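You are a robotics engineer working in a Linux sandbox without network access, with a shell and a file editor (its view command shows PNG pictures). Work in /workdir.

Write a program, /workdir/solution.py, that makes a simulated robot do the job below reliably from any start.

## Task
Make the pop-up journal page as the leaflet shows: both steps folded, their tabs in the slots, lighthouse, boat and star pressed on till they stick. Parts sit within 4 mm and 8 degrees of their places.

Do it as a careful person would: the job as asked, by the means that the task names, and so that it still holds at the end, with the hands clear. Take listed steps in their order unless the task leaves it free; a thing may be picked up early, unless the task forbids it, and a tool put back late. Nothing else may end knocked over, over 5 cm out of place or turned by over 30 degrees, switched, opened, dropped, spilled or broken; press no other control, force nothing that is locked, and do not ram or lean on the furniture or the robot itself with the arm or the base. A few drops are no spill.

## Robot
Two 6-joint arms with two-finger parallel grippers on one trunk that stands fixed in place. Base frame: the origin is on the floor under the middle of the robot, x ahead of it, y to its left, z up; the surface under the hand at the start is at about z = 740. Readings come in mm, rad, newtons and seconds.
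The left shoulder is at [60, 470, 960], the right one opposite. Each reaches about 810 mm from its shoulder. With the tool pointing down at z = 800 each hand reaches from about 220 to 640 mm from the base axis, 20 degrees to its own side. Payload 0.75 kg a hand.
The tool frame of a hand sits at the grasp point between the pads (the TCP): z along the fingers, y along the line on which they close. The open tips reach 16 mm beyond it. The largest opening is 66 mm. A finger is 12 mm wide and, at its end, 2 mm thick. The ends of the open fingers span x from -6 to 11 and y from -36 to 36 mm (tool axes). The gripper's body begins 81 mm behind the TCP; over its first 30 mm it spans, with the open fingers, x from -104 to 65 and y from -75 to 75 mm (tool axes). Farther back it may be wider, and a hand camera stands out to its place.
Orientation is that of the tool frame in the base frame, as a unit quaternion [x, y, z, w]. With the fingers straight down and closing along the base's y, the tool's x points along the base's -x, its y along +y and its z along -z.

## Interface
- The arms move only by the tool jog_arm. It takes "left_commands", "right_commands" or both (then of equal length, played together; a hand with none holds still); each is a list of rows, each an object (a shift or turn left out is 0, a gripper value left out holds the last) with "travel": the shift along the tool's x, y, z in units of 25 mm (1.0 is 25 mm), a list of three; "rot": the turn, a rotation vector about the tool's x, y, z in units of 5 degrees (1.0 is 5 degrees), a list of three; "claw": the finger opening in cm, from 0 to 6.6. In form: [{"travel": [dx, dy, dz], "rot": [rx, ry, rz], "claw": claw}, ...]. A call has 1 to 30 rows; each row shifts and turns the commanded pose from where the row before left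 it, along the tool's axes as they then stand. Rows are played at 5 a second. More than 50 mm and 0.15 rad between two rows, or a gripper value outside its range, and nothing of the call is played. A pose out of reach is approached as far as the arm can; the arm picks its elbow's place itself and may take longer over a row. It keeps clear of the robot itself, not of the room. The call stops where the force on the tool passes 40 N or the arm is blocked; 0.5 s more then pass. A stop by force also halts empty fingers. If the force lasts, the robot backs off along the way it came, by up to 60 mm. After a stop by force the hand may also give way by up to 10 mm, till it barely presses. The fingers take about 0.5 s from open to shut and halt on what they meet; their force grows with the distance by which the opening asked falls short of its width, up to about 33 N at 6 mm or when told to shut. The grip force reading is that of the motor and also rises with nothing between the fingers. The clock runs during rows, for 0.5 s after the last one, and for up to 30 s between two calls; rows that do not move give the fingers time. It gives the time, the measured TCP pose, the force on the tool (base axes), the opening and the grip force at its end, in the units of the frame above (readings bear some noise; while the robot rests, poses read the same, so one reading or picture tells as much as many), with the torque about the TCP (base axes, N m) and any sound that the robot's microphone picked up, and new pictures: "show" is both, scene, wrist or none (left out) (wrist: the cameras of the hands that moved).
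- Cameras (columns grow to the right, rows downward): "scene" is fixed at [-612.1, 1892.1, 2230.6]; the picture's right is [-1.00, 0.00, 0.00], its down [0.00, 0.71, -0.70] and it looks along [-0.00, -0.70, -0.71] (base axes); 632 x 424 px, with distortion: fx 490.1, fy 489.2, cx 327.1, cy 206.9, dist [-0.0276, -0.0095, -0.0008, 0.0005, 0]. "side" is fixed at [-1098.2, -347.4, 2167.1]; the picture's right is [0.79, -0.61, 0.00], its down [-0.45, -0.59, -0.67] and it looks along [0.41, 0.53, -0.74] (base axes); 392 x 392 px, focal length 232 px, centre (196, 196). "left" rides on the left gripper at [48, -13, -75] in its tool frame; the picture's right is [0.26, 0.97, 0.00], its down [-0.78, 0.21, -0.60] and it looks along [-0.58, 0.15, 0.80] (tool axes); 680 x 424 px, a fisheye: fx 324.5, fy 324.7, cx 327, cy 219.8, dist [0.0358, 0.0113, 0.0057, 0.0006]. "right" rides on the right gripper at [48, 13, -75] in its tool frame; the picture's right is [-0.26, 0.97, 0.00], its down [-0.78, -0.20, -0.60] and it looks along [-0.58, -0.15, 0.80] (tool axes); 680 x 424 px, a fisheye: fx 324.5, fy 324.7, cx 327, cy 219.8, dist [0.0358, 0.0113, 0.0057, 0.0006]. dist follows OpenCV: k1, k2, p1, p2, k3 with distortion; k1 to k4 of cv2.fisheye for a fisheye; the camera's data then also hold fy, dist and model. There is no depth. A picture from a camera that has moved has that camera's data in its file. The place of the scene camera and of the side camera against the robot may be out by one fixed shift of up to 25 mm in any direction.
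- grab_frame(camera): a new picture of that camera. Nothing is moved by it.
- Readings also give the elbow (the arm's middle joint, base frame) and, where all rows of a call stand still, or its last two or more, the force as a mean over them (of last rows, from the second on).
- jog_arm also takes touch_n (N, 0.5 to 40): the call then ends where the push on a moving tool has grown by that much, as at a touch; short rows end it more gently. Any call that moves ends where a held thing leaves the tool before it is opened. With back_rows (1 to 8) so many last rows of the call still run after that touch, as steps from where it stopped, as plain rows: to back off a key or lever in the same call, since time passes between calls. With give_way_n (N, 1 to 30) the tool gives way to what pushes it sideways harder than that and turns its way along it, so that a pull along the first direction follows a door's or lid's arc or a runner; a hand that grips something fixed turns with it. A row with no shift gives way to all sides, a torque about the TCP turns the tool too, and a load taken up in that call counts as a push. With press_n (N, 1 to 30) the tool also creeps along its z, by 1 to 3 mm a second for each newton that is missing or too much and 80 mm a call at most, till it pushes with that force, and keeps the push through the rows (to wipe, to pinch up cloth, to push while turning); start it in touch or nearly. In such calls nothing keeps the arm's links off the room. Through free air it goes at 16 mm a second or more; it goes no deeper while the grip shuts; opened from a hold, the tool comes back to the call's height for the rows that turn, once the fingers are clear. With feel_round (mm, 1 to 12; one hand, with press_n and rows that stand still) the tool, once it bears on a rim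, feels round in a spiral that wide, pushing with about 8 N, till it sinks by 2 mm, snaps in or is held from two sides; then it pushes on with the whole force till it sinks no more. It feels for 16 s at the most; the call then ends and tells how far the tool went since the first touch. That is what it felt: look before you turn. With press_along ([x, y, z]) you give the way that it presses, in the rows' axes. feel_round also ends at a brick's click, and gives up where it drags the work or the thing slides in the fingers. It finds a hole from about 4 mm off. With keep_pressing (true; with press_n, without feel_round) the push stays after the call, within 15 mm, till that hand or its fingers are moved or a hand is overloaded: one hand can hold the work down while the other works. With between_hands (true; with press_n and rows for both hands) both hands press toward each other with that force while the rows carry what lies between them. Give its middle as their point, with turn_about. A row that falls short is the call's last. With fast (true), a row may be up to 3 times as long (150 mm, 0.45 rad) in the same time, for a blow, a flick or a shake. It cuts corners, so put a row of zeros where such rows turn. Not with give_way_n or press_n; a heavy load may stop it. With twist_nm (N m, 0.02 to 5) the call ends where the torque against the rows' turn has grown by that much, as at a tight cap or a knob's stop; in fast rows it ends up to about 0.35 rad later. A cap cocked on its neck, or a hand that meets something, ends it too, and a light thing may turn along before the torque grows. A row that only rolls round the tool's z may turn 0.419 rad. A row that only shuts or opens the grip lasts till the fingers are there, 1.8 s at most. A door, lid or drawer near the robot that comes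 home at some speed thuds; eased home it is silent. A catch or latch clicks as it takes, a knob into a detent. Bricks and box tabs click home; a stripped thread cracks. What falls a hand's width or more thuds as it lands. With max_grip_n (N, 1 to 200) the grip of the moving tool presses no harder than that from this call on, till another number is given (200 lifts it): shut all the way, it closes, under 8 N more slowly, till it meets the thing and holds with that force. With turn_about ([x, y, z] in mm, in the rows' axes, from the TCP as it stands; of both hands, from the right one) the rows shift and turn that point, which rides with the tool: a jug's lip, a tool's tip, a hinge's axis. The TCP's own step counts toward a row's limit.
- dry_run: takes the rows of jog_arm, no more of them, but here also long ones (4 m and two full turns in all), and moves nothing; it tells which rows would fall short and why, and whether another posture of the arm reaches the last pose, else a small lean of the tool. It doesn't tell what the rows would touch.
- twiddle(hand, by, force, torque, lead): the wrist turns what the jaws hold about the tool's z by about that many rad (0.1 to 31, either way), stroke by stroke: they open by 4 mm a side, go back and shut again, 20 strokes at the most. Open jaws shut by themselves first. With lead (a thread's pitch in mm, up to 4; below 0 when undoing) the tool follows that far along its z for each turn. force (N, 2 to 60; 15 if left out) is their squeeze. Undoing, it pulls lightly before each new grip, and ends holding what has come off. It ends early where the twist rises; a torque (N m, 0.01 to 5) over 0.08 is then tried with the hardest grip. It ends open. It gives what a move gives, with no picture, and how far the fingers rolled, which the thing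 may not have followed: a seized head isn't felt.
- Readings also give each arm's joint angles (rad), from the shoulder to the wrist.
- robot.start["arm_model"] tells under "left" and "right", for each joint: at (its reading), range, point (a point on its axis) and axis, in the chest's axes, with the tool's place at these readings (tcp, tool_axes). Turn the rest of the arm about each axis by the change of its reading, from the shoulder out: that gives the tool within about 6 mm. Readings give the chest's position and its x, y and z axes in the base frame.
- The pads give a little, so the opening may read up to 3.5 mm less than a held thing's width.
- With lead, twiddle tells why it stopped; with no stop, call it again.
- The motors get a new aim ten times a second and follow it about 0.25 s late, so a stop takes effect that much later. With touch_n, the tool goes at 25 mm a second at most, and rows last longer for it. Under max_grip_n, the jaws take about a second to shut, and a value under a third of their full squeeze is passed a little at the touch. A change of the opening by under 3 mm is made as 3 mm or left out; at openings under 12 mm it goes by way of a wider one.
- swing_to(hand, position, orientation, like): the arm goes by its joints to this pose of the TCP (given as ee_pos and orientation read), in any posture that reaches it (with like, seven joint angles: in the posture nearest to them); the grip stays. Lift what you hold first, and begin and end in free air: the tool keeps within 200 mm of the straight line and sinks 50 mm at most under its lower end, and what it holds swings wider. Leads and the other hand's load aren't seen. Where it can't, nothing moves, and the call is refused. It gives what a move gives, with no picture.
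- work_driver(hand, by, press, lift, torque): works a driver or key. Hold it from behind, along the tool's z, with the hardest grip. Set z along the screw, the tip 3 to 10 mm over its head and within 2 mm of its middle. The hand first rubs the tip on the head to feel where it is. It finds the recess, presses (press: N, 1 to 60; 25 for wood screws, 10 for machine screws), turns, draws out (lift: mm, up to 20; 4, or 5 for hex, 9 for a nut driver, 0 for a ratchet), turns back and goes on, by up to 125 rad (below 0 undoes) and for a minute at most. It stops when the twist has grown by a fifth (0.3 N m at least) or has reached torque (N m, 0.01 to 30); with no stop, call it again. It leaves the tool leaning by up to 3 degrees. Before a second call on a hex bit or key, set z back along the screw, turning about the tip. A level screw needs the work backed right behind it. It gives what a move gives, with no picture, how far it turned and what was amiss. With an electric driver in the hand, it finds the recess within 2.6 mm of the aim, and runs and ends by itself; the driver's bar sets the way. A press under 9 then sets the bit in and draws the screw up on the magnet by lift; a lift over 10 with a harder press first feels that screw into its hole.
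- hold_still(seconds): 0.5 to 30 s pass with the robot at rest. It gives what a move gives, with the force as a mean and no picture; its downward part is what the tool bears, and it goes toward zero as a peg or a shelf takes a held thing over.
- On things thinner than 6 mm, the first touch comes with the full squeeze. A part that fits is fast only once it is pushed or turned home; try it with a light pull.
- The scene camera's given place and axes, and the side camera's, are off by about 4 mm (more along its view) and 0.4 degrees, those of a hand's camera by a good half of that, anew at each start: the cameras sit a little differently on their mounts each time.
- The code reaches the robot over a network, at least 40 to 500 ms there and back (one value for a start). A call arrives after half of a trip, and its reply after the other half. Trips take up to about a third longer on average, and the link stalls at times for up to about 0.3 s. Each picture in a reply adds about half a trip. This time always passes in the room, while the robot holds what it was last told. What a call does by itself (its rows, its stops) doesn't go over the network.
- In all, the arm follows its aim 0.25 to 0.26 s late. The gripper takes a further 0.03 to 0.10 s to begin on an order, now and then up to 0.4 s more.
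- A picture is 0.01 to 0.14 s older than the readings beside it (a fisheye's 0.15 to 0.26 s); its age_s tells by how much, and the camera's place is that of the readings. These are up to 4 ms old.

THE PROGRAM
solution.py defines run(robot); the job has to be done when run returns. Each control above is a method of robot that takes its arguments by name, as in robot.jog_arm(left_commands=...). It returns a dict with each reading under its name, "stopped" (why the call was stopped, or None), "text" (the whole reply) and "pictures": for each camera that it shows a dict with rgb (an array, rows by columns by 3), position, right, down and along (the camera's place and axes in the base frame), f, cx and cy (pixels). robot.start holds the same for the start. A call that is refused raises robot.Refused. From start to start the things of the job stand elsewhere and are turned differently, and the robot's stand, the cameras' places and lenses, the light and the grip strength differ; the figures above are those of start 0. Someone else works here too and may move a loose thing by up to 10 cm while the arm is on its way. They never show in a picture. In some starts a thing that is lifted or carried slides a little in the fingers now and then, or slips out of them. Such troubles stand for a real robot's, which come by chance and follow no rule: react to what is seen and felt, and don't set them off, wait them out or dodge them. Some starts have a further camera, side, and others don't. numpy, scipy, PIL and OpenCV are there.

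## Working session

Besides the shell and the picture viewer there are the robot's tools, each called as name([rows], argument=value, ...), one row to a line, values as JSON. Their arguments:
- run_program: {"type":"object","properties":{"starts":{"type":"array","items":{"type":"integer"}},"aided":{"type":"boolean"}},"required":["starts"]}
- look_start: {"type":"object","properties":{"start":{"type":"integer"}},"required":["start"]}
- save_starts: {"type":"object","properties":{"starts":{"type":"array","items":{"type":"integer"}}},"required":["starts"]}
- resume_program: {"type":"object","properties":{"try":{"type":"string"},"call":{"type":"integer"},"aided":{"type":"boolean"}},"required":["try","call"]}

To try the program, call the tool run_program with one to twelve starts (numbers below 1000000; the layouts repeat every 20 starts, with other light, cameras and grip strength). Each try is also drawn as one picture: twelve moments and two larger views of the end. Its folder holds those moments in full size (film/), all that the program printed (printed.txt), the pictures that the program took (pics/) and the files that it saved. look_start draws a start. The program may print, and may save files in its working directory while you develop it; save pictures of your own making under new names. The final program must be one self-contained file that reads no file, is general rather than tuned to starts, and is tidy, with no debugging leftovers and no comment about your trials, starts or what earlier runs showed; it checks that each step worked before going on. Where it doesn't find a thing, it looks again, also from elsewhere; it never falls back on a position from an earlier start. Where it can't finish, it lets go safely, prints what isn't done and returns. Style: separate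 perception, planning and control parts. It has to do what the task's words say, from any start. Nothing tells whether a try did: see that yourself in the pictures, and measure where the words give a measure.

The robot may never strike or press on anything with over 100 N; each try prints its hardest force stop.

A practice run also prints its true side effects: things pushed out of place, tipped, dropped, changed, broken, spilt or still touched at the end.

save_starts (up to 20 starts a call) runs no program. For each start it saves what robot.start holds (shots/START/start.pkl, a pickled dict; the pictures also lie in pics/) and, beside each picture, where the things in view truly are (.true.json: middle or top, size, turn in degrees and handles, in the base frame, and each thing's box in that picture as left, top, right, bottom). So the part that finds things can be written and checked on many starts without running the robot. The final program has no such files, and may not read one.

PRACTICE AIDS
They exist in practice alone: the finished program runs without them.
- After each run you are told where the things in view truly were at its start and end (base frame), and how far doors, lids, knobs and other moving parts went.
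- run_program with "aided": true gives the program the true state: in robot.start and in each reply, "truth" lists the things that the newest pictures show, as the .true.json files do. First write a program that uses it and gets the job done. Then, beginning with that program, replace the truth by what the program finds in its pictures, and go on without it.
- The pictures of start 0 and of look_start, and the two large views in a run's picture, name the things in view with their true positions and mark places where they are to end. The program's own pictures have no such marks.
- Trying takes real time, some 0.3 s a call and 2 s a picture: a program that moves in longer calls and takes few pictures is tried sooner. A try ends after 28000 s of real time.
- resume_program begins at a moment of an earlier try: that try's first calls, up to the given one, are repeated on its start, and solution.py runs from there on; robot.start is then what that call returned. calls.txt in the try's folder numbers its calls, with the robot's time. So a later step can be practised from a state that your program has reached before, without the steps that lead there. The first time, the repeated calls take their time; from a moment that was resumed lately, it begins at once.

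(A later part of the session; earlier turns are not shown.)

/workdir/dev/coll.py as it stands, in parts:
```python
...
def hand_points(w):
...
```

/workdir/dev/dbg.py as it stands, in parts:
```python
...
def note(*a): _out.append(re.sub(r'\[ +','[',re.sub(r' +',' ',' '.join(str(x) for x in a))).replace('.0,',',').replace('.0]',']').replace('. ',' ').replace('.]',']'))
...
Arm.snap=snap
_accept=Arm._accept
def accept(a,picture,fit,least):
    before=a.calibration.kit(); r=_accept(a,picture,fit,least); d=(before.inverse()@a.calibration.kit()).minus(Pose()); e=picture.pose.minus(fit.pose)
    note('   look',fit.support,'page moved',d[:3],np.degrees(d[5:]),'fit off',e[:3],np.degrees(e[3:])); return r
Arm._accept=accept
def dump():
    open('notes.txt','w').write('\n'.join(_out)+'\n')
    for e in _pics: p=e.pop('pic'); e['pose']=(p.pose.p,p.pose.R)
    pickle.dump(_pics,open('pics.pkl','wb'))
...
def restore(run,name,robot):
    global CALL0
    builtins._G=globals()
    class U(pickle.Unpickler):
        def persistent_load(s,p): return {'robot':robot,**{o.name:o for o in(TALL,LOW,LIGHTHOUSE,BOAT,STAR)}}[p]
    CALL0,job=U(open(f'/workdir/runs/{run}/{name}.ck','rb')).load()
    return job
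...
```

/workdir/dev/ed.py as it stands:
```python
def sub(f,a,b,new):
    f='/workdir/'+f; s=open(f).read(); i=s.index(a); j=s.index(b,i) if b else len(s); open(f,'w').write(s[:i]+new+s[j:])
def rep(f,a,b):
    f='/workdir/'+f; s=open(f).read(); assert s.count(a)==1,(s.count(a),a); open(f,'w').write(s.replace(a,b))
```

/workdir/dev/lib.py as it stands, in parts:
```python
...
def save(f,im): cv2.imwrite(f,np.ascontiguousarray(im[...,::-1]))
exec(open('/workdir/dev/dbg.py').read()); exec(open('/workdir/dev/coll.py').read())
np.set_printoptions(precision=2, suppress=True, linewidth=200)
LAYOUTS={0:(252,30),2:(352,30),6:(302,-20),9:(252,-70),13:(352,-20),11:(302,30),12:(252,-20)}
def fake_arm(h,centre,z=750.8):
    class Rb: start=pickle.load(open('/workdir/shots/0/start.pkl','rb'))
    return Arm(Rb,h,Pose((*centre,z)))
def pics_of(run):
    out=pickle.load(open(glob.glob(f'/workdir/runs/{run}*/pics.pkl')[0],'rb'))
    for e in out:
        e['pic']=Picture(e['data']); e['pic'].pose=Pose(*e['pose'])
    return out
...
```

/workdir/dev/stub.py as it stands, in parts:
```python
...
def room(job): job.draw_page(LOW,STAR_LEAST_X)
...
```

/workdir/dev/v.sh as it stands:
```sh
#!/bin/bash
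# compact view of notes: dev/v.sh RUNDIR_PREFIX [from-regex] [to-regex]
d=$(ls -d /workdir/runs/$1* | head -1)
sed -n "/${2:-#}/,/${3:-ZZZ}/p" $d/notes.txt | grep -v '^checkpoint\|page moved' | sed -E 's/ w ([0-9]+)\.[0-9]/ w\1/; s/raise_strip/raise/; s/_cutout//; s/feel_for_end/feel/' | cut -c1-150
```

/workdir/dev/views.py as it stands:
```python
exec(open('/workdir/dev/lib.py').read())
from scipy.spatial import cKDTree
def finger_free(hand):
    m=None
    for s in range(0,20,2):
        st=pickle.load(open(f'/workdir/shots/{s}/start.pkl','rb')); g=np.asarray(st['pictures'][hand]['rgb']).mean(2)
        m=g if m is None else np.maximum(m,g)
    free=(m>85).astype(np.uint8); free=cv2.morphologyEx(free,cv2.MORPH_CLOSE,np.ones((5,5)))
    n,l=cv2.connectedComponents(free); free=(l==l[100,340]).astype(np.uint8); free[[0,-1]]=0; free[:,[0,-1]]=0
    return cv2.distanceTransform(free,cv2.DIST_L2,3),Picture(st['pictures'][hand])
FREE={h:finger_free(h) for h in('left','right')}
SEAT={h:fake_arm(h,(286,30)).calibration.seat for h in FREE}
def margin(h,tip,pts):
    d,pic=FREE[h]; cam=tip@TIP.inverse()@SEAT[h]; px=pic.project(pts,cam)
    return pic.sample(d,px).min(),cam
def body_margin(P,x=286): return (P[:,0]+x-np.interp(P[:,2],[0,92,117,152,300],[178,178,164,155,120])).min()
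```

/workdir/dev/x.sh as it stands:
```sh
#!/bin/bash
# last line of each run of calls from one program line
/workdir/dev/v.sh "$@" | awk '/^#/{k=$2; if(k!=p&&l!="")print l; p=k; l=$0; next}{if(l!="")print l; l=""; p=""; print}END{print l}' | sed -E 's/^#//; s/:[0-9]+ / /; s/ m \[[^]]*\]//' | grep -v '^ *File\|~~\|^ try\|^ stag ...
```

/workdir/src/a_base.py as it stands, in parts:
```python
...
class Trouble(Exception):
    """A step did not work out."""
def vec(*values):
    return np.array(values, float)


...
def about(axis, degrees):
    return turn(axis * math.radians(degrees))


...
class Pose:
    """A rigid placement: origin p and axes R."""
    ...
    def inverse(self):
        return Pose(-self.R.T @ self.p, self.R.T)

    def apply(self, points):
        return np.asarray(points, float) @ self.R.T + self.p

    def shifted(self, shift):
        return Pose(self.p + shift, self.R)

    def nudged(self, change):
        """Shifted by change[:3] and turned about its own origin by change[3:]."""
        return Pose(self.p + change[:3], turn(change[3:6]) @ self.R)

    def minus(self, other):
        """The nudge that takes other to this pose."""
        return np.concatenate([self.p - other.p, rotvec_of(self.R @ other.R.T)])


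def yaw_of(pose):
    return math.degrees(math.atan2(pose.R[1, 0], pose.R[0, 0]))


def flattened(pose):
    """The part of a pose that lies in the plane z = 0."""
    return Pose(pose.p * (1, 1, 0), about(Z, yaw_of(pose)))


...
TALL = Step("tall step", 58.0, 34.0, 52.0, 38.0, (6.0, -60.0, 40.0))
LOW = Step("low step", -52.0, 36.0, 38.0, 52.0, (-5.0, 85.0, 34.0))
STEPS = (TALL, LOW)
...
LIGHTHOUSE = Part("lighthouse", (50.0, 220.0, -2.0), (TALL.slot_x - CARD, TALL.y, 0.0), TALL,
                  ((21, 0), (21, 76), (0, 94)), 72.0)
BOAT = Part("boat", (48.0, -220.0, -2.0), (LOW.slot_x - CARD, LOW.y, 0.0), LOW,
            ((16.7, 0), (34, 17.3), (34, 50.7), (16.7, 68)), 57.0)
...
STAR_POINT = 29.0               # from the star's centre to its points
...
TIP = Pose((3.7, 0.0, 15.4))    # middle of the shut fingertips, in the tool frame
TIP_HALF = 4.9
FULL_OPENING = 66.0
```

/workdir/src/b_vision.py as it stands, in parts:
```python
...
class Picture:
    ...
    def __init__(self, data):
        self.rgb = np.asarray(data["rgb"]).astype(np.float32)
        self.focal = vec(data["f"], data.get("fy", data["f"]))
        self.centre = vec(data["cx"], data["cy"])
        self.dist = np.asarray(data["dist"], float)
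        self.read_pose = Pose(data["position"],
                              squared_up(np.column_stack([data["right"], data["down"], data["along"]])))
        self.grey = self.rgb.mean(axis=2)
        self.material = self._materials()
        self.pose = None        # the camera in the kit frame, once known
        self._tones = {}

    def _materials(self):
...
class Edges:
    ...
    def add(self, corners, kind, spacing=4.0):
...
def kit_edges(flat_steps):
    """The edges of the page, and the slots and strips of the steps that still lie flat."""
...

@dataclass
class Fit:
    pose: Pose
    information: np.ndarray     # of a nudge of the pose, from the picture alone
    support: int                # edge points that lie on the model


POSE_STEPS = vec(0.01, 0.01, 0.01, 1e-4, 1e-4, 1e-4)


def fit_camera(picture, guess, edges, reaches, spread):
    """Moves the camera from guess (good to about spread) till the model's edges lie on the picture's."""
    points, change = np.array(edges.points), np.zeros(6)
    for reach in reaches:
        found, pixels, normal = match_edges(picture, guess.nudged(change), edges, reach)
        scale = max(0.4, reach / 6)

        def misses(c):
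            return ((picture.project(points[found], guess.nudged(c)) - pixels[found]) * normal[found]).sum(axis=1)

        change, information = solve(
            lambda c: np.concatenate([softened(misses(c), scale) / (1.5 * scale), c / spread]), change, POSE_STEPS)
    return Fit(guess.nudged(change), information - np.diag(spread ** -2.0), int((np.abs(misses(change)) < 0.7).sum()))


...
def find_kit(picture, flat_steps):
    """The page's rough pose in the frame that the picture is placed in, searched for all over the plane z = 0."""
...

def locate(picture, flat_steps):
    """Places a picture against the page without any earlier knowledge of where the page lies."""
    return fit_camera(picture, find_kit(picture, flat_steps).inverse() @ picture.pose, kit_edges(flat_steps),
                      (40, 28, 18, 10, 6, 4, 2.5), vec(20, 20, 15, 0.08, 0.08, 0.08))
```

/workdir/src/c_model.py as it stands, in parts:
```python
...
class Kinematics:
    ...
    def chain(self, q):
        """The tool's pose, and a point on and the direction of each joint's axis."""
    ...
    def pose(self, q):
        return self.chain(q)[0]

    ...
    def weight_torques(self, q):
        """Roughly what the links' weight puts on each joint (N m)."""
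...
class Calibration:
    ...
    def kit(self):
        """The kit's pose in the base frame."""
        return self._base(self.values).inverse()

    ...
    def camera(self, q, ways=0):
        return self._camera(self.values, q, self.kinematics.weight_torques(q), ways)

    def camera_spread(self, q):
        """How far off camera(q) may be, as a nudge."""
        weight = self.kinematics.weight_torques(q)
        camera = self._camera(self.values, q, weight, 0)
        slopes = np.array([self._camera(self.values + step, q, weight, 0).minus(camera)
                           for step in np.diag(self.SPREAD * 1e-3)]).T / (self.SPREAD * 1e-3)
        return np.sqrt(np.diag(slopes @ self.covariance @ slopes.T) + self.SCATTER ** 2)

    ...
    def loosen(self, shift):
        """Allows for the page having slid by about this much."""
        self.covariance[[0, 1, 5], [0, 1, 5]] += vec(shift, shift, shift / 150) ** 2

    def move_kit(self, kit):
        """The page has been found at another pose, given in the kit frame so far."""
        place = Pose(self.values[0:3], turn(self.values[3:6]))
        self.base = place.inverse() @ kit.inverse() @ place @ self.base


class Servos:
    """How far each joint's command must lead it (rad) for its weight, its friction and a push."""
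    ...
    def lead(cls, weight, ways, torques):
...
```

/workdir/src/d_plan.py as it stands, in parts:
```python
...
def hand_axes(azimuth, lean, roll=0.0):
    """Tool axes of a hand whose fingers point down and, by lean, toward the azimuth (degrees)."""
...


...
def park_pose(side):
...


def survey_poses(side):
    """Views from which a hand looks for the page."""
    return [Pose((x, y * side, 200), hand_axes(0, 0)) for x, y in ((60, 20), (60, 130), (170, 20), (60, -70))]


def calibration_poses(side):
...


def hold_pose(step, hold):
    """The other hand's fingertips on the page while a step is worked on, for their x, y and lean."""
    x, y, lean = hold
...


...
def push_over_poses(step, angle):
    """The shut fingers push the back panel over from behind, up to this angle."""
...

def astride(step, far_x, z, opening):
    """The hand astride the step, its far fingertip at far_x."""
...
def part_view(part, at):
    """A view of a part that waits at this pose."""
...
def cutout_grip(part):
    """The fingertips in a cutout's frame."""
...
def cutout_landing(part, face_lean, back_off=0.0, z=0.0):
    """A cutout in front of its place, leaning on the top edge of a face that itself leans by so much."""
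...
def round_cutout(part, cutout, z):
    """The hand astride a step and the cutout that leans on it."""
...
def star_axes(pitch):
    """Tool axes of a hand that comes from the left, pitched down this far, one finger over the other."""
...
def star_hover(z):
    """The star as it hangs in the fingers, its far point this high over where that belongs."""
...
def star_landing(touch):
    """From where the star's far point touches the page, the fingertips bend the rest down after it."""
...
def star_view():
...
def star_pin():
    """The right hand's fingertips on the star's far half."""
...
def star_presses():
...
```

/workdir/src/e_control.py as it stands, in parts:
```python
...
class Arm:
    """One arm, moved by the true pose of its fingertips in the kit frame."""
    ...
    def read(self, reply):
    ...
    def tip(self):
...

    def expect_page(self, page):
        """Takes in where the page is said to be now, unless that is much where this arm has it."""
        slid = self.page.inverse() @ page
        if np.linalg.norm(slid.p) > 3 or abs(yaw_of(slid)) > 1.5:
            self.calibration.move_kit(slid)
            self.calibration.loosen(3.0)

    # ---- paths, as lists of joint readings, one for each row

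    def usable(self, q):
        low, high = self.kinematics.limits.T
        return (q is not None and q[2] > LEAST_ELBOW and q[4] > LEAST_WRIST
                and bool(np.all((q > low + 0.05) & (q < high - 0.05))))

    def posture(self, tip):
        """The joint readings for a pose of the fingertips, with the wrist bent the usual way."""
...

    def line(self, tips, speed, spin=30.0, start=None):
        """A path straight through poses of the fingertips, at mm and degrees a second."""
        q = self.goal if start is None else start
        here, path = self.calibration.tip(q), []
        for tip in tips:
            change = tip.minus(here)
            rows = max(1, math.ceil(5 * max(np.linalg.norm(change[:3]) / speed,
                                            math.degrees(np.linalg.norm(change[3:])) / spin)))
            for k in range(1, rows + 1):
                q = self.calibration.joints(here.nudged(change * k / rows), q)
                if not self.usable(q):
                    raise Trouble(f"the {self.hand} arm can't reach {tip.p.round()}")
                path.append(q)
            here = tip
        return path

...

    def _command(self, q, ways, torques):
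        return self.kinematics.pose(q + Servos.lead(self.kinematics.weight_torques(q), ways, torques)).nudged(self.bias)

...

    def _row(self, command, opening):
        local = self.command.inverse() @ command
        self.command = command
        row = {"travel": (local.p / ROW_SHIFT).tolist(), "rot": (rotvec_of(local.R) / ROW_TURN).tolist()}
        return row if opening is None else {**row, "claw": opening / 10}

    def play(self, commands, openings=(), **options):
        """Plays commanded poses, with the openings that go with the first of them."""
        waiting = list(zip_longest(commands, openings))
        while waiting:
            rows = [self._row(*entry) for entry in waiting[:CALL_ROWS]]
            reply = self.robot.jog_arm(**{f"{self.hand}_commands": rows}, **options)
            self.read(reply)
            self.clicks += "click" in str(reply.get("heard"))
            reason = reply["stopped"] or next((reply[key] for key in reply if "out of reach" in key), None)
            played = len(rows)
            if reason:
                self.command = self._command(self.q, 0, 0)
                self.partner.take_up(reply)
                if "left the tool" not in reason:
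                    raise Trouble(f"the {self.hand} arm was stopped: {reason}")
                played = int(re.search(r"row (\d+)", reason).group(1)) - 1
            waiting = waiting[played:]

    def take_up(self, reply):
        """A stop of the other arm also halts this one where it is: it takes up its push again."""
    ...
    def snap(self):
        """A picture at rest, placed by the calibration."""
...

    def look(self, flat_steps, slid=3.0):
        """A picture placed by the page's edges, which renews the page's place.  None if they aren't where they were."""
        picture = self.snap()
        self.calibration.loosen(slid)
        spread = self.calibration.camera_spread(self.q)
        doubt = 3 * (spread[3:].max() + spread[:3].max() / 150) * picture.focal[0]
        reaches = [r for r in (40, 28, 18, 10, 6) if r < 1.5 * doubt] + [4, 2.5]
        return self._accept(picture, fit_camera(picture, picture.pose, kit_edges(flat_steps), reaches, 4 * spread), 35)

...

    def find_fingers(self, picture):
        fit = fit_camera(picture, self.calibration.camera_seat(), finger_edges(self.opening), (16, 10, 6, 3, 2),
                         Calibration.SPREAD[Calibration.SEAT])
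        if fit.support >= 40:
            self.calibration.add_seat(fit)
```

View /workdir/pics/a.png

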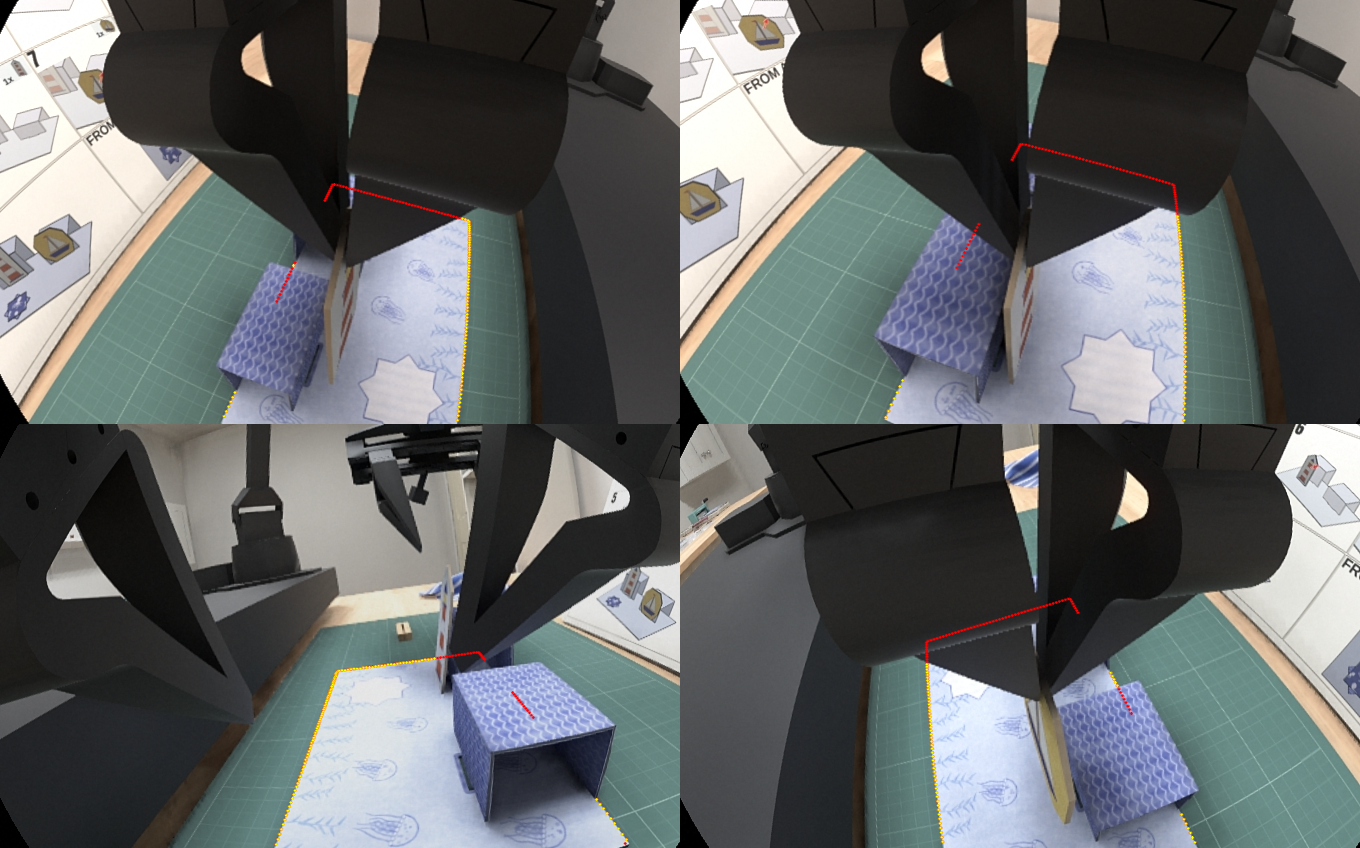

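```bash
cd /workdir && cat > /tmp/e3.py <<'EOF'
exec(open('/workdir/dev/views.py').read())
C=np.array([(x,y,-h) for x in(-42,25) for y in(-75,75) for h in(92,120)]+[(61,y,-h) for y in(-25,25) for h in(85,110)]+[(-115,y,-h) for y in(-27,27) for h in(110,160)])
def m(tip,x):
    full=body_margin(tip.apply(np.vstack(list(hand_points(0).values()))),x); return round(full,1),round(body_margin(tip.apply(C),x),1)
P={'holdT':hold_pose(TALL,TALL.hold),'holdT+70':hold_pose(TALL,TALL.hold).shifted((0,0,70)),'holdL':hold_pose(LOW,LOW.hold),'hold lh':hold_pose(TALL,(-25,-92,41)),'hold boat':hold_pose(LOW,(-25,92,41)),
'starview':star_view(),'pin':star_pin(),'pin-35':star_pin().shifted((0,-35,0)),'press':star_presses()[0]}
grip=Pose((0, STAR_POINT - 8.6, 0), about(X, -49) @ star_axes(41))
P['hover']=star_hover(5)@grip; P['land']=star_landing(star_hover(0)@grip)[-1]
for p in(LIGHTHOUSE,BOAT):
    P['view'+p.name]=part_view(p,Pose(p.home)); P['land'+p.name]=cutout_landing(p,0,10)@cutout_grip(p); P['round'+p.name]=round_cutout(p,cutout_landing(p,0),p.step.height/2)
for s in STEPS:
    P['po'+s.name]=push_over_poses(s,132)[-1]; P['as'+s.name]=astride(s,71,16,66)
for k,v in P.items(): print(k,m(v,252))
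EOF
python3 /tmp/e3.py; grep -h "STOP" runs/05[0-4]*/notes.txt | grep -v "left the tool" | sed -E 's/ m \[[^]]*\]//' | cut -c1-150 | head -20
```

```text
holdT (np.float64(17.7), np.float64(19.1))
holdT+70 (np.float64(41.7), np.float64(41.7))
holdL (np.float64(4.7), np.float64(6.2))
hold lh (np.float64(-13.1), np.float64(-11.6))
hold boat (np.float64(-13.1), np.float64(-11.6))
starview (np.float64(-10.9), np.float64(-10.9))
pin (np.float64(-28.6), np.float64(-28.6))
pin-35 (np.float64(-28.6), np.float64(-28.6))
press (np.float64(-17.0), np.float64(-17.0))
hover (np.float64(-17.0), np.float64(-17.0))
land (np.float64(-17.0), np.float64(-17.0))
viewlighthouse (np.float64(29.5), np.float64(29.5))
landlighthouse (np.float64(54.8), np.float64(54.8))
roundlighthouse (np.float64(48.4), np.float64(48.4))
viewboat (np.float64(27.5), np.float64(27.5))
landboat (np.float64(37.1), np.float64(37.1))
roundboat (np.float64(41.4), np.float64(41.4))
potall step (np.float64(50.4), np.float64(50.4))
astall step (np.float64(38.1), np.float64(38.1))
polow step (np.float64(53.3), np.float64(53.3))
aslow step (np.float64(38.1), np.float64(38.1))
```

```bash
cd /workdir && python3 - <<'EOF'
exec(open('/workdir/dev/lib.py').read())
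E=pics_of('054_start4')
for t in E[-1]['truth']: print({k:v for k,v in t.items() if k not in('box','boxes')})
EOF
cat runs/054_start4/printed.txt | head; dev/x.sh 054_start4 '#213' | head -150 | cut -c1-120 | sed -E 's/pg[-0-9,]+ //' | awk 'NR<=45'
```

```text
{'name': 'gummed lighthouse cutout', 'centre': [331.0, 92.0, 799.0], 'size': [42.0, 94.0, 2.0], 'yaw': -90.0, 'tilt': 92, 'foot_top_z': [751.0, 846.0]}
{'name': 'gummed boat cutout', 'centre': [319.0, -18.0, 786.0], 'size': [68.0, 68.0, 2.0], 'yaw': -90.0, 'tilt': 91, 'foot_top_z': [751.0, 820.0]}
{'name': 'gummed paper star', 'centre': [271.0, 95.0, 752.0], 'size': [58.0, 58.0, 1.0], 'yaw': -90.0, 'tilt': 0, 'foot_top_z': [751.0, 752.0]}
{'name': 'pop-up page low step top', 'centre': [347.0, -19.0, 788.0], 'moves': 'turns', 'axis': [0.01, -1.0, 0.0], 'pivot': [373.0, -19.0, 788.0], 'now': 90.8, 'shut_open': [90.0, 0.0]}
{'name': 'pop-up page tall step top', 'centre': [352.0, 91.0, 802.0], 'moves': 'turns', 'axis': [0.01, -1.0, 0.0], 'pivot': [371.0, 91.0, 802.0], 'now': 88.7, 'shut_open': [90.0, 0.0]}
{'name': 'pop-up page low step face', 'centre': [322.0, -19.0, 769.0], 'handles': [[322.0, -19.0, 759.0]], 'moves': 'turns', 'axis': [0.01, -1.0, 0.0], 'pivot': [321.0, -19.0, 788.0], 'now': 90.5, 'shut_open': [90.0, 0.0]}
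{'name': 'pop-up page low step back', 'centre': [373.0, -19.0, 769.0], 'moves': 'turns', 'axis': [0.01, -1.0, 0.0], 'pivot': [373.0, -19.0, 750.0], 'now': 89.2, 'shut_open': [90.0, 0.0]}
{'name': 'pop-up page tall step face', 'centre': [334.0, 91.0, 776.0], 'handles': [[334.0, 91.0, 759.0]], 'moves': 'turns', 'axis': [0.01, -1.0, 0.0], 'pivot': [333.0, 91.0, 802.0], 'now': 92.0, 'shut_open': [90.0, 0.0]}
{'name': 'pop-up page', 'centre': [302.0, 33.0, 750.0], 'size': [230.0, 140.0, 2.0], 'yaw': -90.0, 'tilt': 0, 'foot_top_z': [749.0, 751.0]}
{'name': 'pop-up project board', 'centre': [332.0, 30.0, 759.0], 'size': [660.0, 320.0, 39.0], 'yaw': -90.0, 'tilt': 0, 'foot_top_z': [740.0, 779.0]}
{'name': 'pop-up page tall step back', 'centre': [371.0, 91.0, 776.0], 'moves': 'turns', 'axis': [0.01, -1.0, 0.0], 'pivot': [372.0, 91.0, 750.0], 'now': 91.5, 'shut_open': [90.0, 0.0]}
{'name': 'pop-up leaflet', 'centre': [613.0, 23.0, 873.0], 'size': [420.0, 193.0, 265.0], 'yaw': -88.0, 'tilt': 0, 'foot_top_z': [740.0, 1005.0]}
{'name': 'cotton cloth', 'centre': [498.0, 569.0, 759.0], 'corners': [[364.0, 637.0, 741.0], [428.0, 454.0, 745.0], [550.0, 446.0, 741.0], [569.0, 681.0, 755.0]], 'top_z': 806.0, 'own_corners': [[569.0, 681.0, 755.0], [473.0, 645.0, 741.0], [364.0, 637.0, 741.0], [544.0, 463.0, 741.0]], 'lies_open': 0.31}
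213 aim l [26 59 78] w1 [19.7 60 2.3] yaw 0.0 tilt 86 [90 88 92]
214 aim l [26 57 80] w1 [19.9 59 5.4] yaw 0.0 tilt 85 [90 88 92]
215 aim l [27 57 81] w1 [19.9 59 5.4] yaw 0.0 tilt 85 [90 88 92]
SEE held [20.3 58.2 8.3] -0.2 sh 0.86 err [0.4 -0.8 3 ] -0.2
216 stand l [31 56 75] w1 [25.7 58 0.3] yaw 0.0 tilt 86 [90 88 92]
217 stand l [32 56 75] w1 [25.9 58 0.4] yaw 0.0 tilt 85 [90 88 92]
218 stand l [32 56 75] w6 [21.7 58.3 0.8] yaw -2.0 tilt 81 [90 88 92]
219 stand l [30 59 61] w6 [20.8 59.3 -0.1] yaw -2.0 tilt 80 [90 88 92]
220 stand l [31 58 60] w24 [20.8 59.1 -0.1] yaw -1.0 tilt 80 [90 88 92]
221 stand l [33 56 112] w24 [20.8 59.1 -0.1] yaw -1.0 tilt 80 [90 88 92]
222 press l [49 59 106] w60 [20.8 59.1 -0.1] yaw -1.0 tilt 80 [90 88 92]
224 hold r [-26 -89 72] w66 [20.8 59.1 -0.1] yaw -1.0 tilt 80 [90 88 92]
225 hold r [-26 -89 72] w66 [20.8 59.1 -0.1] yaw -1.0 tilt 80 [90 88 92]
226 hold r [-23 -91 71] w0 [20.8 59.1 -0.1] yaw -1.0 tilt 80 [90 88 92]
227 hold r [-25 -88 12] w0 [20.8 59.1 -0.1] yaw -1.0 tilt 80 [90 88 92]
228 hold r [-25 -88 4] w0 [20.8 59.1 -0.1] yaw -1.0 tilt 80 [90 88 92]
229 hold r [-25 -87 3] w0 [20.8 58.1 -0.1] yaw -1.0 tilt 80 [90 88 92]
231 press l [52 58 107] w60 [20.8 58.3 0.9] yaw -2.0 tilt 80 [90 88 92]
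232 press l [48 60 58] w60 [21.8 59.3 -0.1] yaw -2.0 tilt 80 [90 88 92]
233 press l [50 58 60] w60 [20.8 59.3 -0.1] yaw -2.0 tilt 80 [90 88 92]
234 press l [48 59 25] w60 [20.8 59.3 -0.1] yaw -2.0 tilt 80 [90 88 92]
235 press l [50 60 25] w40 [31.5 60 1.3] yaw 0.0 tilt 93 [92 89 92]
236 press l [50 60 25] w40 [31.5 60 1.3] yaw 0.0 tilt 93 [92 89 92]
237 press l [50 60 25] w40 [31.5 59 1.3] yaw 0.0 tilt 93 [92 89 92]
238 press l [50 60 25] w40 [31.5 59 1.3] yaw -1.0 tilt 93 [92 89 92]
239 press l [50 60 25] w59 [31.5 59 1.3] yaw -1.0 tilt 93 [92 89 92]
240 press l [50 60 115] w59 [31.5 59 1.3] yaw -1.0 tilt 93 [92 89 92]
241 unhold r [-29 -85 4] w0 [31.5 59 1.3] yaw -1.0 tilt 93 [92 89 92]
242 unhold r [-33 -88 16] w0 [32.5 59 1.3] yaw -1.0 tilt 93 [92 89 92]
244 l [27 329 251] w65 pg299,32,0
246 r [31 -329 254] w65 pg299,32,0
248 find r [-67 -221 103] w65 [3 -222 -1.8] yaw 0.0 tilt 90 [88 91 90]
249 find r [-67 -222 103] w65 [3 -222 -1.8] yaw 0.0 tilt 90 [88 91 90]
SEE cutout [-0.9 -218 -1.5] -0.1 sh 0.91 err [-3.9 4 0.3] -0.1
252 take r [-1 -219 89] w29 [3 -222 -1.8] yaw 0.0 tilt 90 [88 91 90]
253 take r [1 -220 55] w29 [3 -222 -1.8] yaw 0.0 tilt 90 [88 91 90]
256 take r [1 -218 56] w29 [3 -222 -1.8] yaw 0.0 tilt 90 [88 91 90]
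257 take r [1 -217 56] w0 [3 -221 -1.8] yaw -1.0 tilt 90 [88 91 90]
258 take r [1 -217 56] w0 [3 -221 -1.8] yaw -1.0 tilt 90 [88 91 90]
259 take r [-0 -218 80] w0 [2 -222 22.2] yaw 0.0 tilt 90 [88 91 90]
262 place r [9 -50 117] w0 [4.9 -53.9 59.5] yaw -1.0 tilt 83 [88 91 90]
263 place r [9 -50 117] w0 [4.9 -53.9 59.5] yaw -1.0 tilt 83 [88 91 90]
264 aim r [15 -53 64] w0 [7.9 -57 6.5] yaw 0.0 tilt 83 [88 91 90]
265 aim r [15 -53 63] w0 [7.9 -57 5.5] yaw 0.0 tilt 83 [88 91 90]
SEE held [7.4 -56.2 5.4] 0.8 sh 1.0 err [-0.5 0.8 -0 ] 0.8
```

View /workdir/runs/054_start4/film.png

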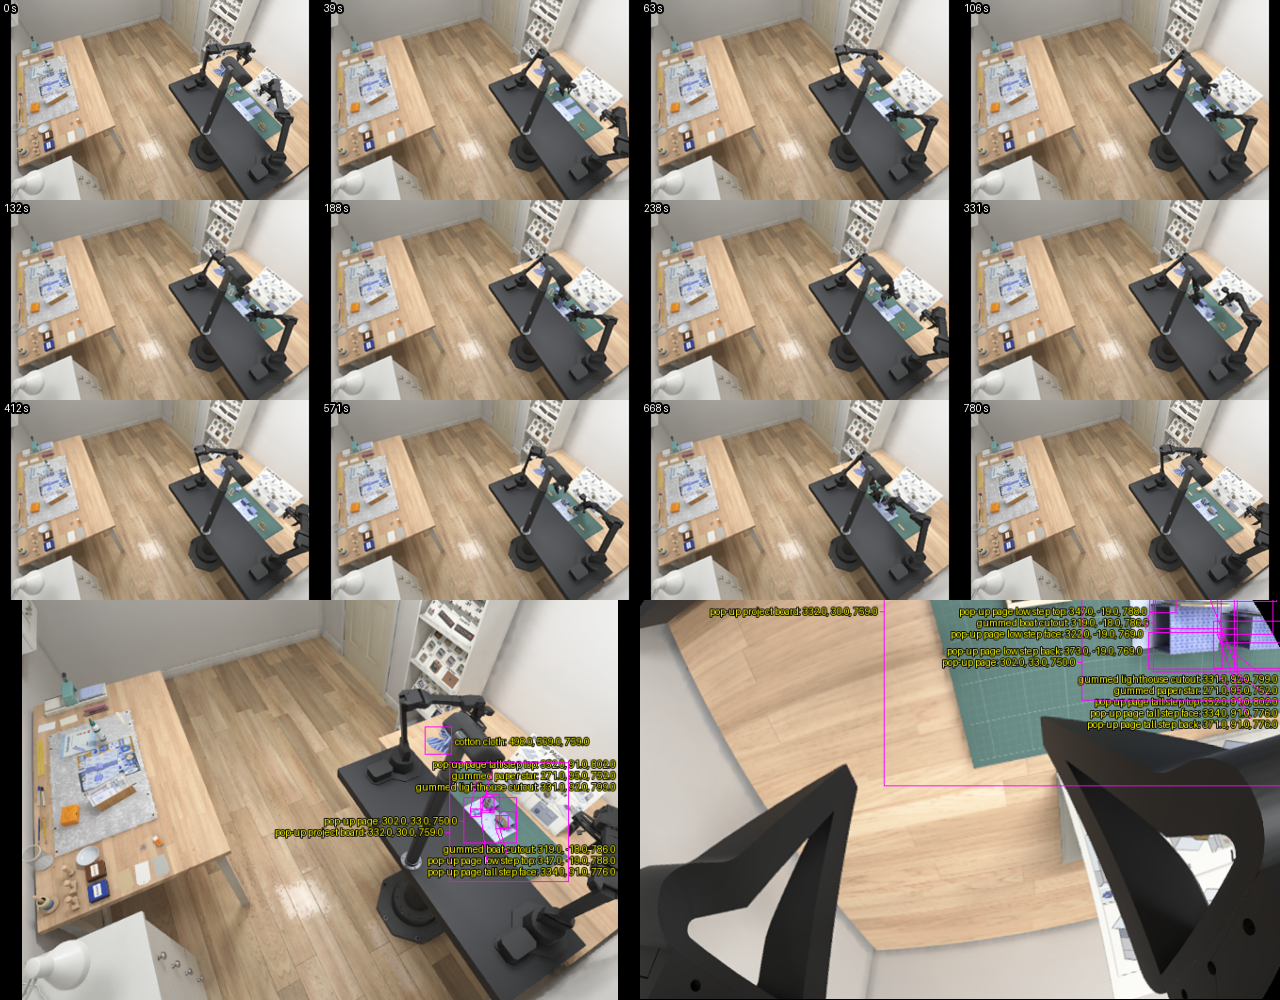

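```bash
cd /workdir && ls pics | head -50; ls runs | head -20; grep -l -i "leaflet" dev/*.py
```

```text
a.png
b.png
002_start2
003_start2
004_start0
004_start6
005_start6
006_start0
007_start0
008_start0
009_start0
010_start0
011_start0
012_start0
013_start0
014_start0
015_start0
016_start0
017_start0
018_start0
019_start0
020_start0
dev/coll.py
```

```bash
cd /workdir && ls runs/002_start2 runs/002_start2/pics runs/003_start2/pics runs/004_start0/pics 2>/dev/null | head -70; ls old | head
```

```text
runs/002_start2:
calls.txt
film
film.png
log.pkl
pics
printed.txt
solution.py

runs/002_start2/pics:
000_left.json
000_left.png
000_right.json
000_right.png
000_scene.json
000_scene.png
000_side.json
000_side.png
002_right.json
002_right.png
004_right.json
004_right.png
007_right.json
007_right.png
009_right.json
009_right.png
011_right.json
011_right.png
014_right.json
014_right.png
016_right.json
016_right.png
018_right.json
018_right.png
021_right.json
021_right.png
023_right.json
023_right.png
025_right.json
025_right.png
028_right.json
028_right.png
031_right.json
031_right.png
034_left.json
034_left.png
036_left.json
036_left.png
038_left.json
038_left.png
041_left.json
041_left.png

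runs/003_start2/pics:
000_left.json
000_left.png
000_right.json
000_right.png
000_scene.json
000_scene.png
000_side.json
000_side.png
003_right.json
003_right.png
006_right.json
006_right.png
008_right.json
008_right.png
010_right.json
010_right.png
src1
```

```bash
cd /workdir && python3 - <<'EOF'
import cv2,numpy as np,glob
fs=sorted(glob.glob('runs/002_start2/pics/0[0-9][0-9]_[lr]*.png'))[2:]+sorted(glob.glob('runs/003_start2/pics/0[0-9][0-9]_[lr]*.png'))[2:]
ims=[cv2.resize(cv2.imread(f),(255,159))[::-1,::-1].copy() for f in fs]
for i,f in zip(ims,fs): cv2.putText(i,f[5:8]+f[-14:-4],(3,14),0,.5,(0,255,255),1)
ims+=[0*ims[0]]*(-len(ims)%5)
cv2.imwrite('pics/a.png',np.vstack([np.hstack(ims[k:k+5]) for k in range(0,len(ims),5)]))
EOF
```

```text
(no output)
```

View /workdir/pics/a.png

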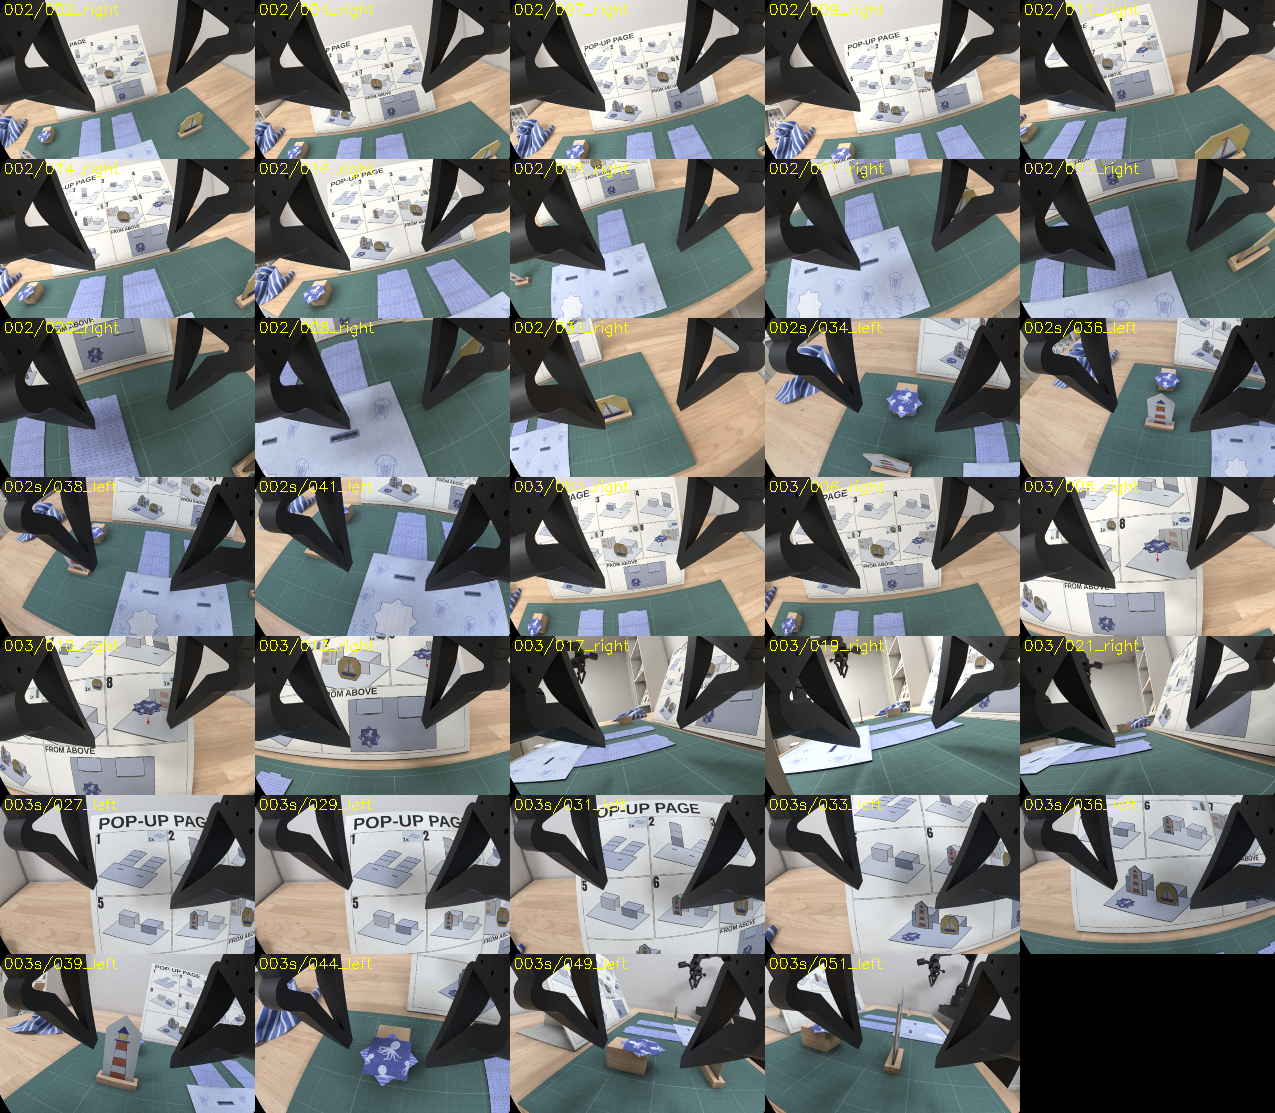

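```bash
cd /workdir && for s in 1 3 4 6; do echo "== $s"; grep -E 'raise_strip|take_cutout|take_star|hold:' runs/054_start$s/notes.txt | grep -oE '^#[0-9]+ [a-z_]+| w [0-9.]+' | paste - - | awk '$4<3{printf "%s:%s ",substr($2,1,6),$4}END{print ""}'; done; python3 - <<'EOF'
exec(open('/workdir/dev/lib.py').read())
for r in ('054_start1','054_start3','054_start4','054_start6'):
    for ck in ('calibrate','view.tall'):
        job=restore(r,ck,None)
        print(r,ck,[(a.calibration.kit().p.round(1),round(yaw_of(a.calibration.kit()),1)) for a in job.arms.values()])
EOF
```

```text
== 1
hold:0.0 hold:0.0 hold:0.0 hold:0.0 hold:0.0 raise_:0.9 raise_:0.9 unhold:0.0 unhold:0.0 hold:0.0 hold:0.0 hold:0.0 hold:0.0 raise_:0.9 raise_:0.9 unhold:0.0 unhold:0.0 take_c:1.0 take_c:1.0 take_c:0.9 hold:0.0 hold:0.0 hold:0.0 hold:0.0 unhold:0.0 unhold:0.0 take_c:0.9 take_c:0.9 take_c:0.9 hold:0.0 hold:0.0 hold:0.0 hold:0.0 
== 3
hold:0.0 hold:0.0 hold:0.0 hold:0.0 hold:0.0 raise_:1.1 raise_:1.1 unhold:0.0 unhold:0.0 hold:0.0 hold:0.0 hold:0.0 hold:0.0 hold:0.0 hold:0.0 raise_:1.1 raise_:1.1 unhold:0.0 unhold:0.0 take_c:1.4 take_c:1.4 take_c:1.1 hold:0.0 hold:0.0 hold:0.0 hold:0.0 hold:0.0 hold:0.0 unhold:0.0 unhold:0.0 take_c:1.1 take_c:1.1 take_c:1.1 hold:0.0 hold:0.0 hold:0.0 hold:0.0 unhold:0.0 unhold:0.0 take_s:1.1 take_s:1.1 take_s:0.8 take_s:0.8 take_s:0.8 
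== 4
hold:0.0 hold:0.0 hold:0.0 hold:0.0 hold:0.0 raise_:0.7 raise_:0.7 unhold:0.0 unhold:0.0 hold:0.0 hold:0.0 hold:0.0 hold:0.0 raise_:0.7 raise_:0.7 unhold:0.0 unhold:0.0 take_c:1.2 take_c:1.2 take_c:1.0 hold:0.0 hold:0.0 hold:0.0 hold:0.0 unhold:0.0 unhold:0.0 take_c:0.7 take_c:0.7 take_c:0.7 hold:0.0 hold:0.0 hold:0.0 hold:0.0 unhold:0.0 unhold:0.0 take_s:0.5 take_s:0.5 take_s:0.5 take_s:0.5 
== 6
hold:0.0 hold:0.0 hold:0.0 hold:0.0 raise_:0.9 raise_:0.9 unhold:0.0 unhold:0.0 hold:0.0 hold:0.0 hold:0.0 hold:0.0 raise_:0.9 raise_:0.9 
054_start1 calibrate [(array([247.6,  28. , 753.6]), -1.3), (array([255.9,  27.1, 756.1]), -0.1)]
054_start1 view.tall [(array([250.4,  31. , 753. ]), -0.2), (array([257.5,  29.9, 753.9]), 0.9)]
054_start3 calibrate [(array([253.6,  31.5, 751.8]), -0.8), (array([256.4,  25.6, 755.3]), -1.0)]
054_start3 view.tall [(array([253.7,  34. , 752.2]), 0.2), (array([256.6,  28.2, 753.7]), 0.0)]
054_start4 calibrate [(array([258.8,  34.9, 752.8]), 0.2), (array([244.8,  28.9, 754.8]), 0.2)]
054_start4 view.tall [(array([259.6,  36.7, 752.5]), 1.3), (array([243.8,  29.9, 752.9]), 0.2)]
054_start6 calibrate [(array([294.5, -16.1, 754.5]), 0.1), (array([305.4, -30.6, 757.4]), -1.4)]
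054_start6 view.tall [(array([296. , -15.2, 753.8]), 0.7), (array([305.6, -29.4, 756.3]), -1.5)]
```

```bash
cd /workdir && mkdir -p old/src2 && cp src/*.py dev/dbg.py dev/stub.py old/src2/ && python3 - <<'EOF'
exec(open('dev/ed.py').read())
# ---- perception
sub('src/b_vision.py','@dataclass\nclass Fit:','POSE_STEPS','''@dataclass
class Fit:
    pose: Pose
    information: np.ndarray     # of a nudge of the pose, from the picture alone
    directions: np.ndarray      # of the edges at those of their points that were found where the pose puts them

    @property
    def support(self):
        return len(self.directions)

    @property
    def crosswise_support(self):
        """The support of the edges along x or of those along y, whichever is less."""
        return (np.abs(self.directions[:, :2]) > 0.7).sum(axis=0).min()


''')
rep('src/b_vision.py','''    return Fit(guess.nudged(change), information - np.diag(spread ** -2.0), int((np.abs(misses(change)) < 0.7).sum()))''',
'''    return Fit(guess.nudged(change), information - np.diag(spread ** -2.0),
               np.array(edges.along)[found][np.abs(misses(change)) < 0.7])''')
rep('src/b_vision.py','''POSE_STEPS = vec(0.01, 0.01, 0.01, 1e-4, 1e-4, 1e-4)
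''','''POSE_STEPS = vec(0.01, 0.01, 0.01, 1e-4, 1e-4, 1e-4)
SLIDE = vec(1, 1, 0, 0, 0, 1 / 150)                 # how a pose spreads for each mm that the page may have slid
WIDEST_SPREAD = vec(20, 20, 15, 0.08, 0.08, 0.08)
REACHES = (40, 28, 18, 10, 6, 4, 2.5)
''')
sub('src/b_vision.py','def locate(',None,'''def locate(picture, flat_steps, spread=WIDEST_SPREAD):
    """Places a picture against the page: within spread of its pose so far, or wherever it fits clearly better."""
    edges, afresh = kit_edges(flat_steps), find_kit(picture, flat_steps).inverse() @ picture.pose
    best = None
    for guess, first, slid in ((picture.pose, 4, 0), (picture.pose, 2, 5), (picture.pose, 0, 10), (afresh, 0, 20)):
        fit = fit_camera(picture, guess, edges, REACHES[first:], np.minimum(spread + slid * SLIDE, WIDEST_SPREAD))
        if best is None or fit.support > 1.15 * best.support:
            best = fit
    return best
''')
rep('src/b_vision.py','''        self.pose = None        # the camera in the kit frame, once known
''','''        self.pose = None        # the camera in the kit frame, once known
        self.shows_page = False
''')
rep('src/c_model.py','''        self.covariance[[0, 1, 5], [0, 1, 5]] += vec(shift, shift, shift / 150) ** 2''','''        self.covariance[self.KIT, self.KIT] += np.diag(shift * SLIDE) ** 2''')
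# ---- control
sub('src/e_control.py','    def expect_page(','    # ---- paths','''    def expect_page(self, kit):
        """Takes in where the other arm has the page, if that is further off than the arms' errors explain."""
        slid = flattened(self.calibration.kit().inverse() @ kit)
        if np.linalg.norm(slid.p) > 35 or abs(yaw_of(slid)) > 12:
            self.calibration.move_kit(slid)

''')
rep('src/e_control.py','''    def line(self, tips''','''    def room(self, tip, force=0.0):
        """How far the hand's command stays from the robot's body as the fingertips press down at a pose."""
        q = self.posture(tip)
        if q is None:
            raise Trouble(f"the {self.hand} arm can't reach {tip.p.round()}")
        corners = (self._command(q, 0, -force * Z) @ TIP).apply(HAND_CORNERS)
        return (corners[:, 0] - np.interp(corners[:, 2], *BODY_FRONT)).min()

    def line(self, tips''')
sub('src/e_control.py','    def _command(','    def _row(','''    def _command(self, q, ways=0, push=(0, 0, 0)):
        tool, points, axes = self.kinematics.chain(q)
        torques = 1e-3 * np.cross(axes, tool.apply(TIP.p) - points) @ self.calibration.kit().R @ push
        return self.kinematics.pose(q + Servos.lead(self.kinematics.weight_torques(q), ways, torques)).nudged(self.bias)

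    def commands(self, path, push):
        """What to tell the robot for a path, over which the fingertips' push changes evenly to the one given."""
        commands, reached = [], self.goal.copy()
        for k, q in enumerate(path, 1):
            moving = np.abs(q - reached) > 5e-4
            self.ways[moving], reached[moving] = np.sign(q - reached)[moving], q[moving]
            commands.append(self._command(q, self.ways, self.push + (push - self.push) * k / len(path)))
        self.goal, self.push = path[-1], push
        return commands

''')
rep('src/e_control.py','''                self.command = self._command(self.q, 0, 0)
                self.partner.take_up(reply)
                if "left the tool" not in reason:
''','''                self.command = self._command(self.q)
                self.partner.take_up(reply)
                if "left the tool" not in reason:
                    self.goal, self.push = self.q, np.zeros(3)
''')
rep('src/e_control.py','''        self.command = self._command(self.q, 0, 0)
        if self.push.any():''','''        self.command = self._command(self.q)
        if self.push.any():''')
sub('src/e_control.py','    def look(','    def find_fingers','''    def look(self, flat_steps, slid=3.0, least_support=45):
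        """A picture at rest.  If the page's edges show well in it, they place it and renew the page's place."""
        picture = self.snap()
        spread = self.calibration.camera_spread(self.q) + slid * SLIDE
        fit = locate(picture, flat_steps, 3 * spread)
        if fit.support >= least_support and fit.crosswise_support >= 12:
            moved = np.abs(fit.pose.minus(picture.pose) / spread)[SLIDE > 0].max() > 4
            self.calibration.loosen(100.0 if moved else slid)
            self.calibration.add(self.q, self.ways, fit)
            picture.pose, picture.shows_page = self.calibration.camera(self.q, self.ways), True
        return picture

''')
rep('src/a_base.py','''FULL_OPENING = 66.0
''','''FULL_OPENING = 66.0
HAND_CORNERS = np.array([(x, y * sign, -z) for x, y, zs in ((-42, 75, (92, 120)), (25, 75, (92, 120)), (61, 25, (85, 110)),
                                                            (-115, 27, (110, 160))) for z in zs for sign in (1, -1)])
BODY_FRONT = ((843, 868, 903, 1050), (178, 164, 155, 120))      # heights in the base frame, and the x of the body's front there
''')
# ---- planning
rep('src/d_plan.py','''    return [Pose((x, y * side, 200), hand_axes(0, 0)) for x, y in ((60, 20), (60, 130), (170, 20), (60, -70))]''',
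'''    return [Pose((x, y * side, 175), hand_axes(0, 0)) for x, y in ((40, 70), (0, 160), (110, 160), (0, -10), (110, 0), (-70, 70))]''')
EOF
cat > /tmp/e4.py <<'EOF'
exec(open('/workdir/dev/lib.py').read())
for c in list(LAYOUTS.values())+[(330,0),(400,60),(400,-60)]:
    print(c,[[int(fake_arm(h,c).posture(p) is not None) for p in survey_poses(s)+calibration_poses(s)+[park_pose(s)]] for h,s in(('left',1),('right',-1))])
EOF
sed -i 's/^_accept=Arm._accept/_look=Arm.look/' dev/dbg.py; python3 - <<'EOF'
exec(open('/workdir/dev/ed.py').read())
sub('dev/dbg.py','def accept(','def dump','''_locate=locate; FIT=[None]
def locate(*a,**k): FIT[0]=_locate(*a,**k); return FIT[0]
def look(a,*x,**k):
    before=a.calibration.kit(); r=_look(a,*x,**k); d=(before.inverse()@a.calibration.kit()).minus(Pose()); f=FIT[0]
    note('   look' if r.shows_page else 'LOOK FAILED',f.support,f.crosswise_support,'page moved' if r.shows_page and np.abs(d[:2]).max()<8 else 'JUMP',d[:3],np.degrees(d[5:])); return r
Arm.look=look
''')
EOF
python3 /tmp/e4.py
```

```text
(252, 30) [[1, 1, 1, 1, 1, 1, 1, 1, 1, 1], [1, 1, 1, 1, 0, 1, 1, 1, 1, 1]]
(352, 30) [[1, 1, 1, 1, 0, 1, 1, 1, 1, 1], [1, 1, 1, 0, 0, 1, 1, 1, 1, 1]]
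(302, -20) [[1, 1, 1, 1, 0, 1, 1, 1, 1, 1], [1, 1, 1, 1, 1, 1, 1, 1, 1, 1]]
(252, -70) [[1, 1, 1, 0, 0, 1, 1, 1, 1, 1], [1, 1, 1, 1, 1, 1, 1, 1, 1, 1]]
(352, -20) [[1, 1, 1, 0, 0, 1, 1, 1, 1, 1], [1, 1, 1, 1, 0, 1, 1, 1, 1, 1]]
(302, 30) [[1, 1, 1, 1, 1, 1, 1, 1, 1, 1], [1, 1, 1, 1, 0, 1, 1, 1, 1, 1]]
(252, -20) [[1, 1, 1, 1, 0, 1, 1, 1, 1, 1], [1, 1, 1, 1, 1, 1, 1, 1, 1, 1]]
(330, 0) [[1, 1, 1, 1, 0, 1, 1, 1, 1, 1], [1, 1, 1, 1, 0, 1, 1, 1, 1, 1]]
(400, 60) [[1, 1, 1, 1, 0, 1, 1, 1, 1, 1], [0, 1, 0, 0, 0, 1, 0, 1, 0, 1]]
(400, -60) [[0, 1, 0, 0, 0, 1, 0, 1, 0, 1], [1, 1, 1, 1, 0, 1, 1, 1, 1, 1]]
```

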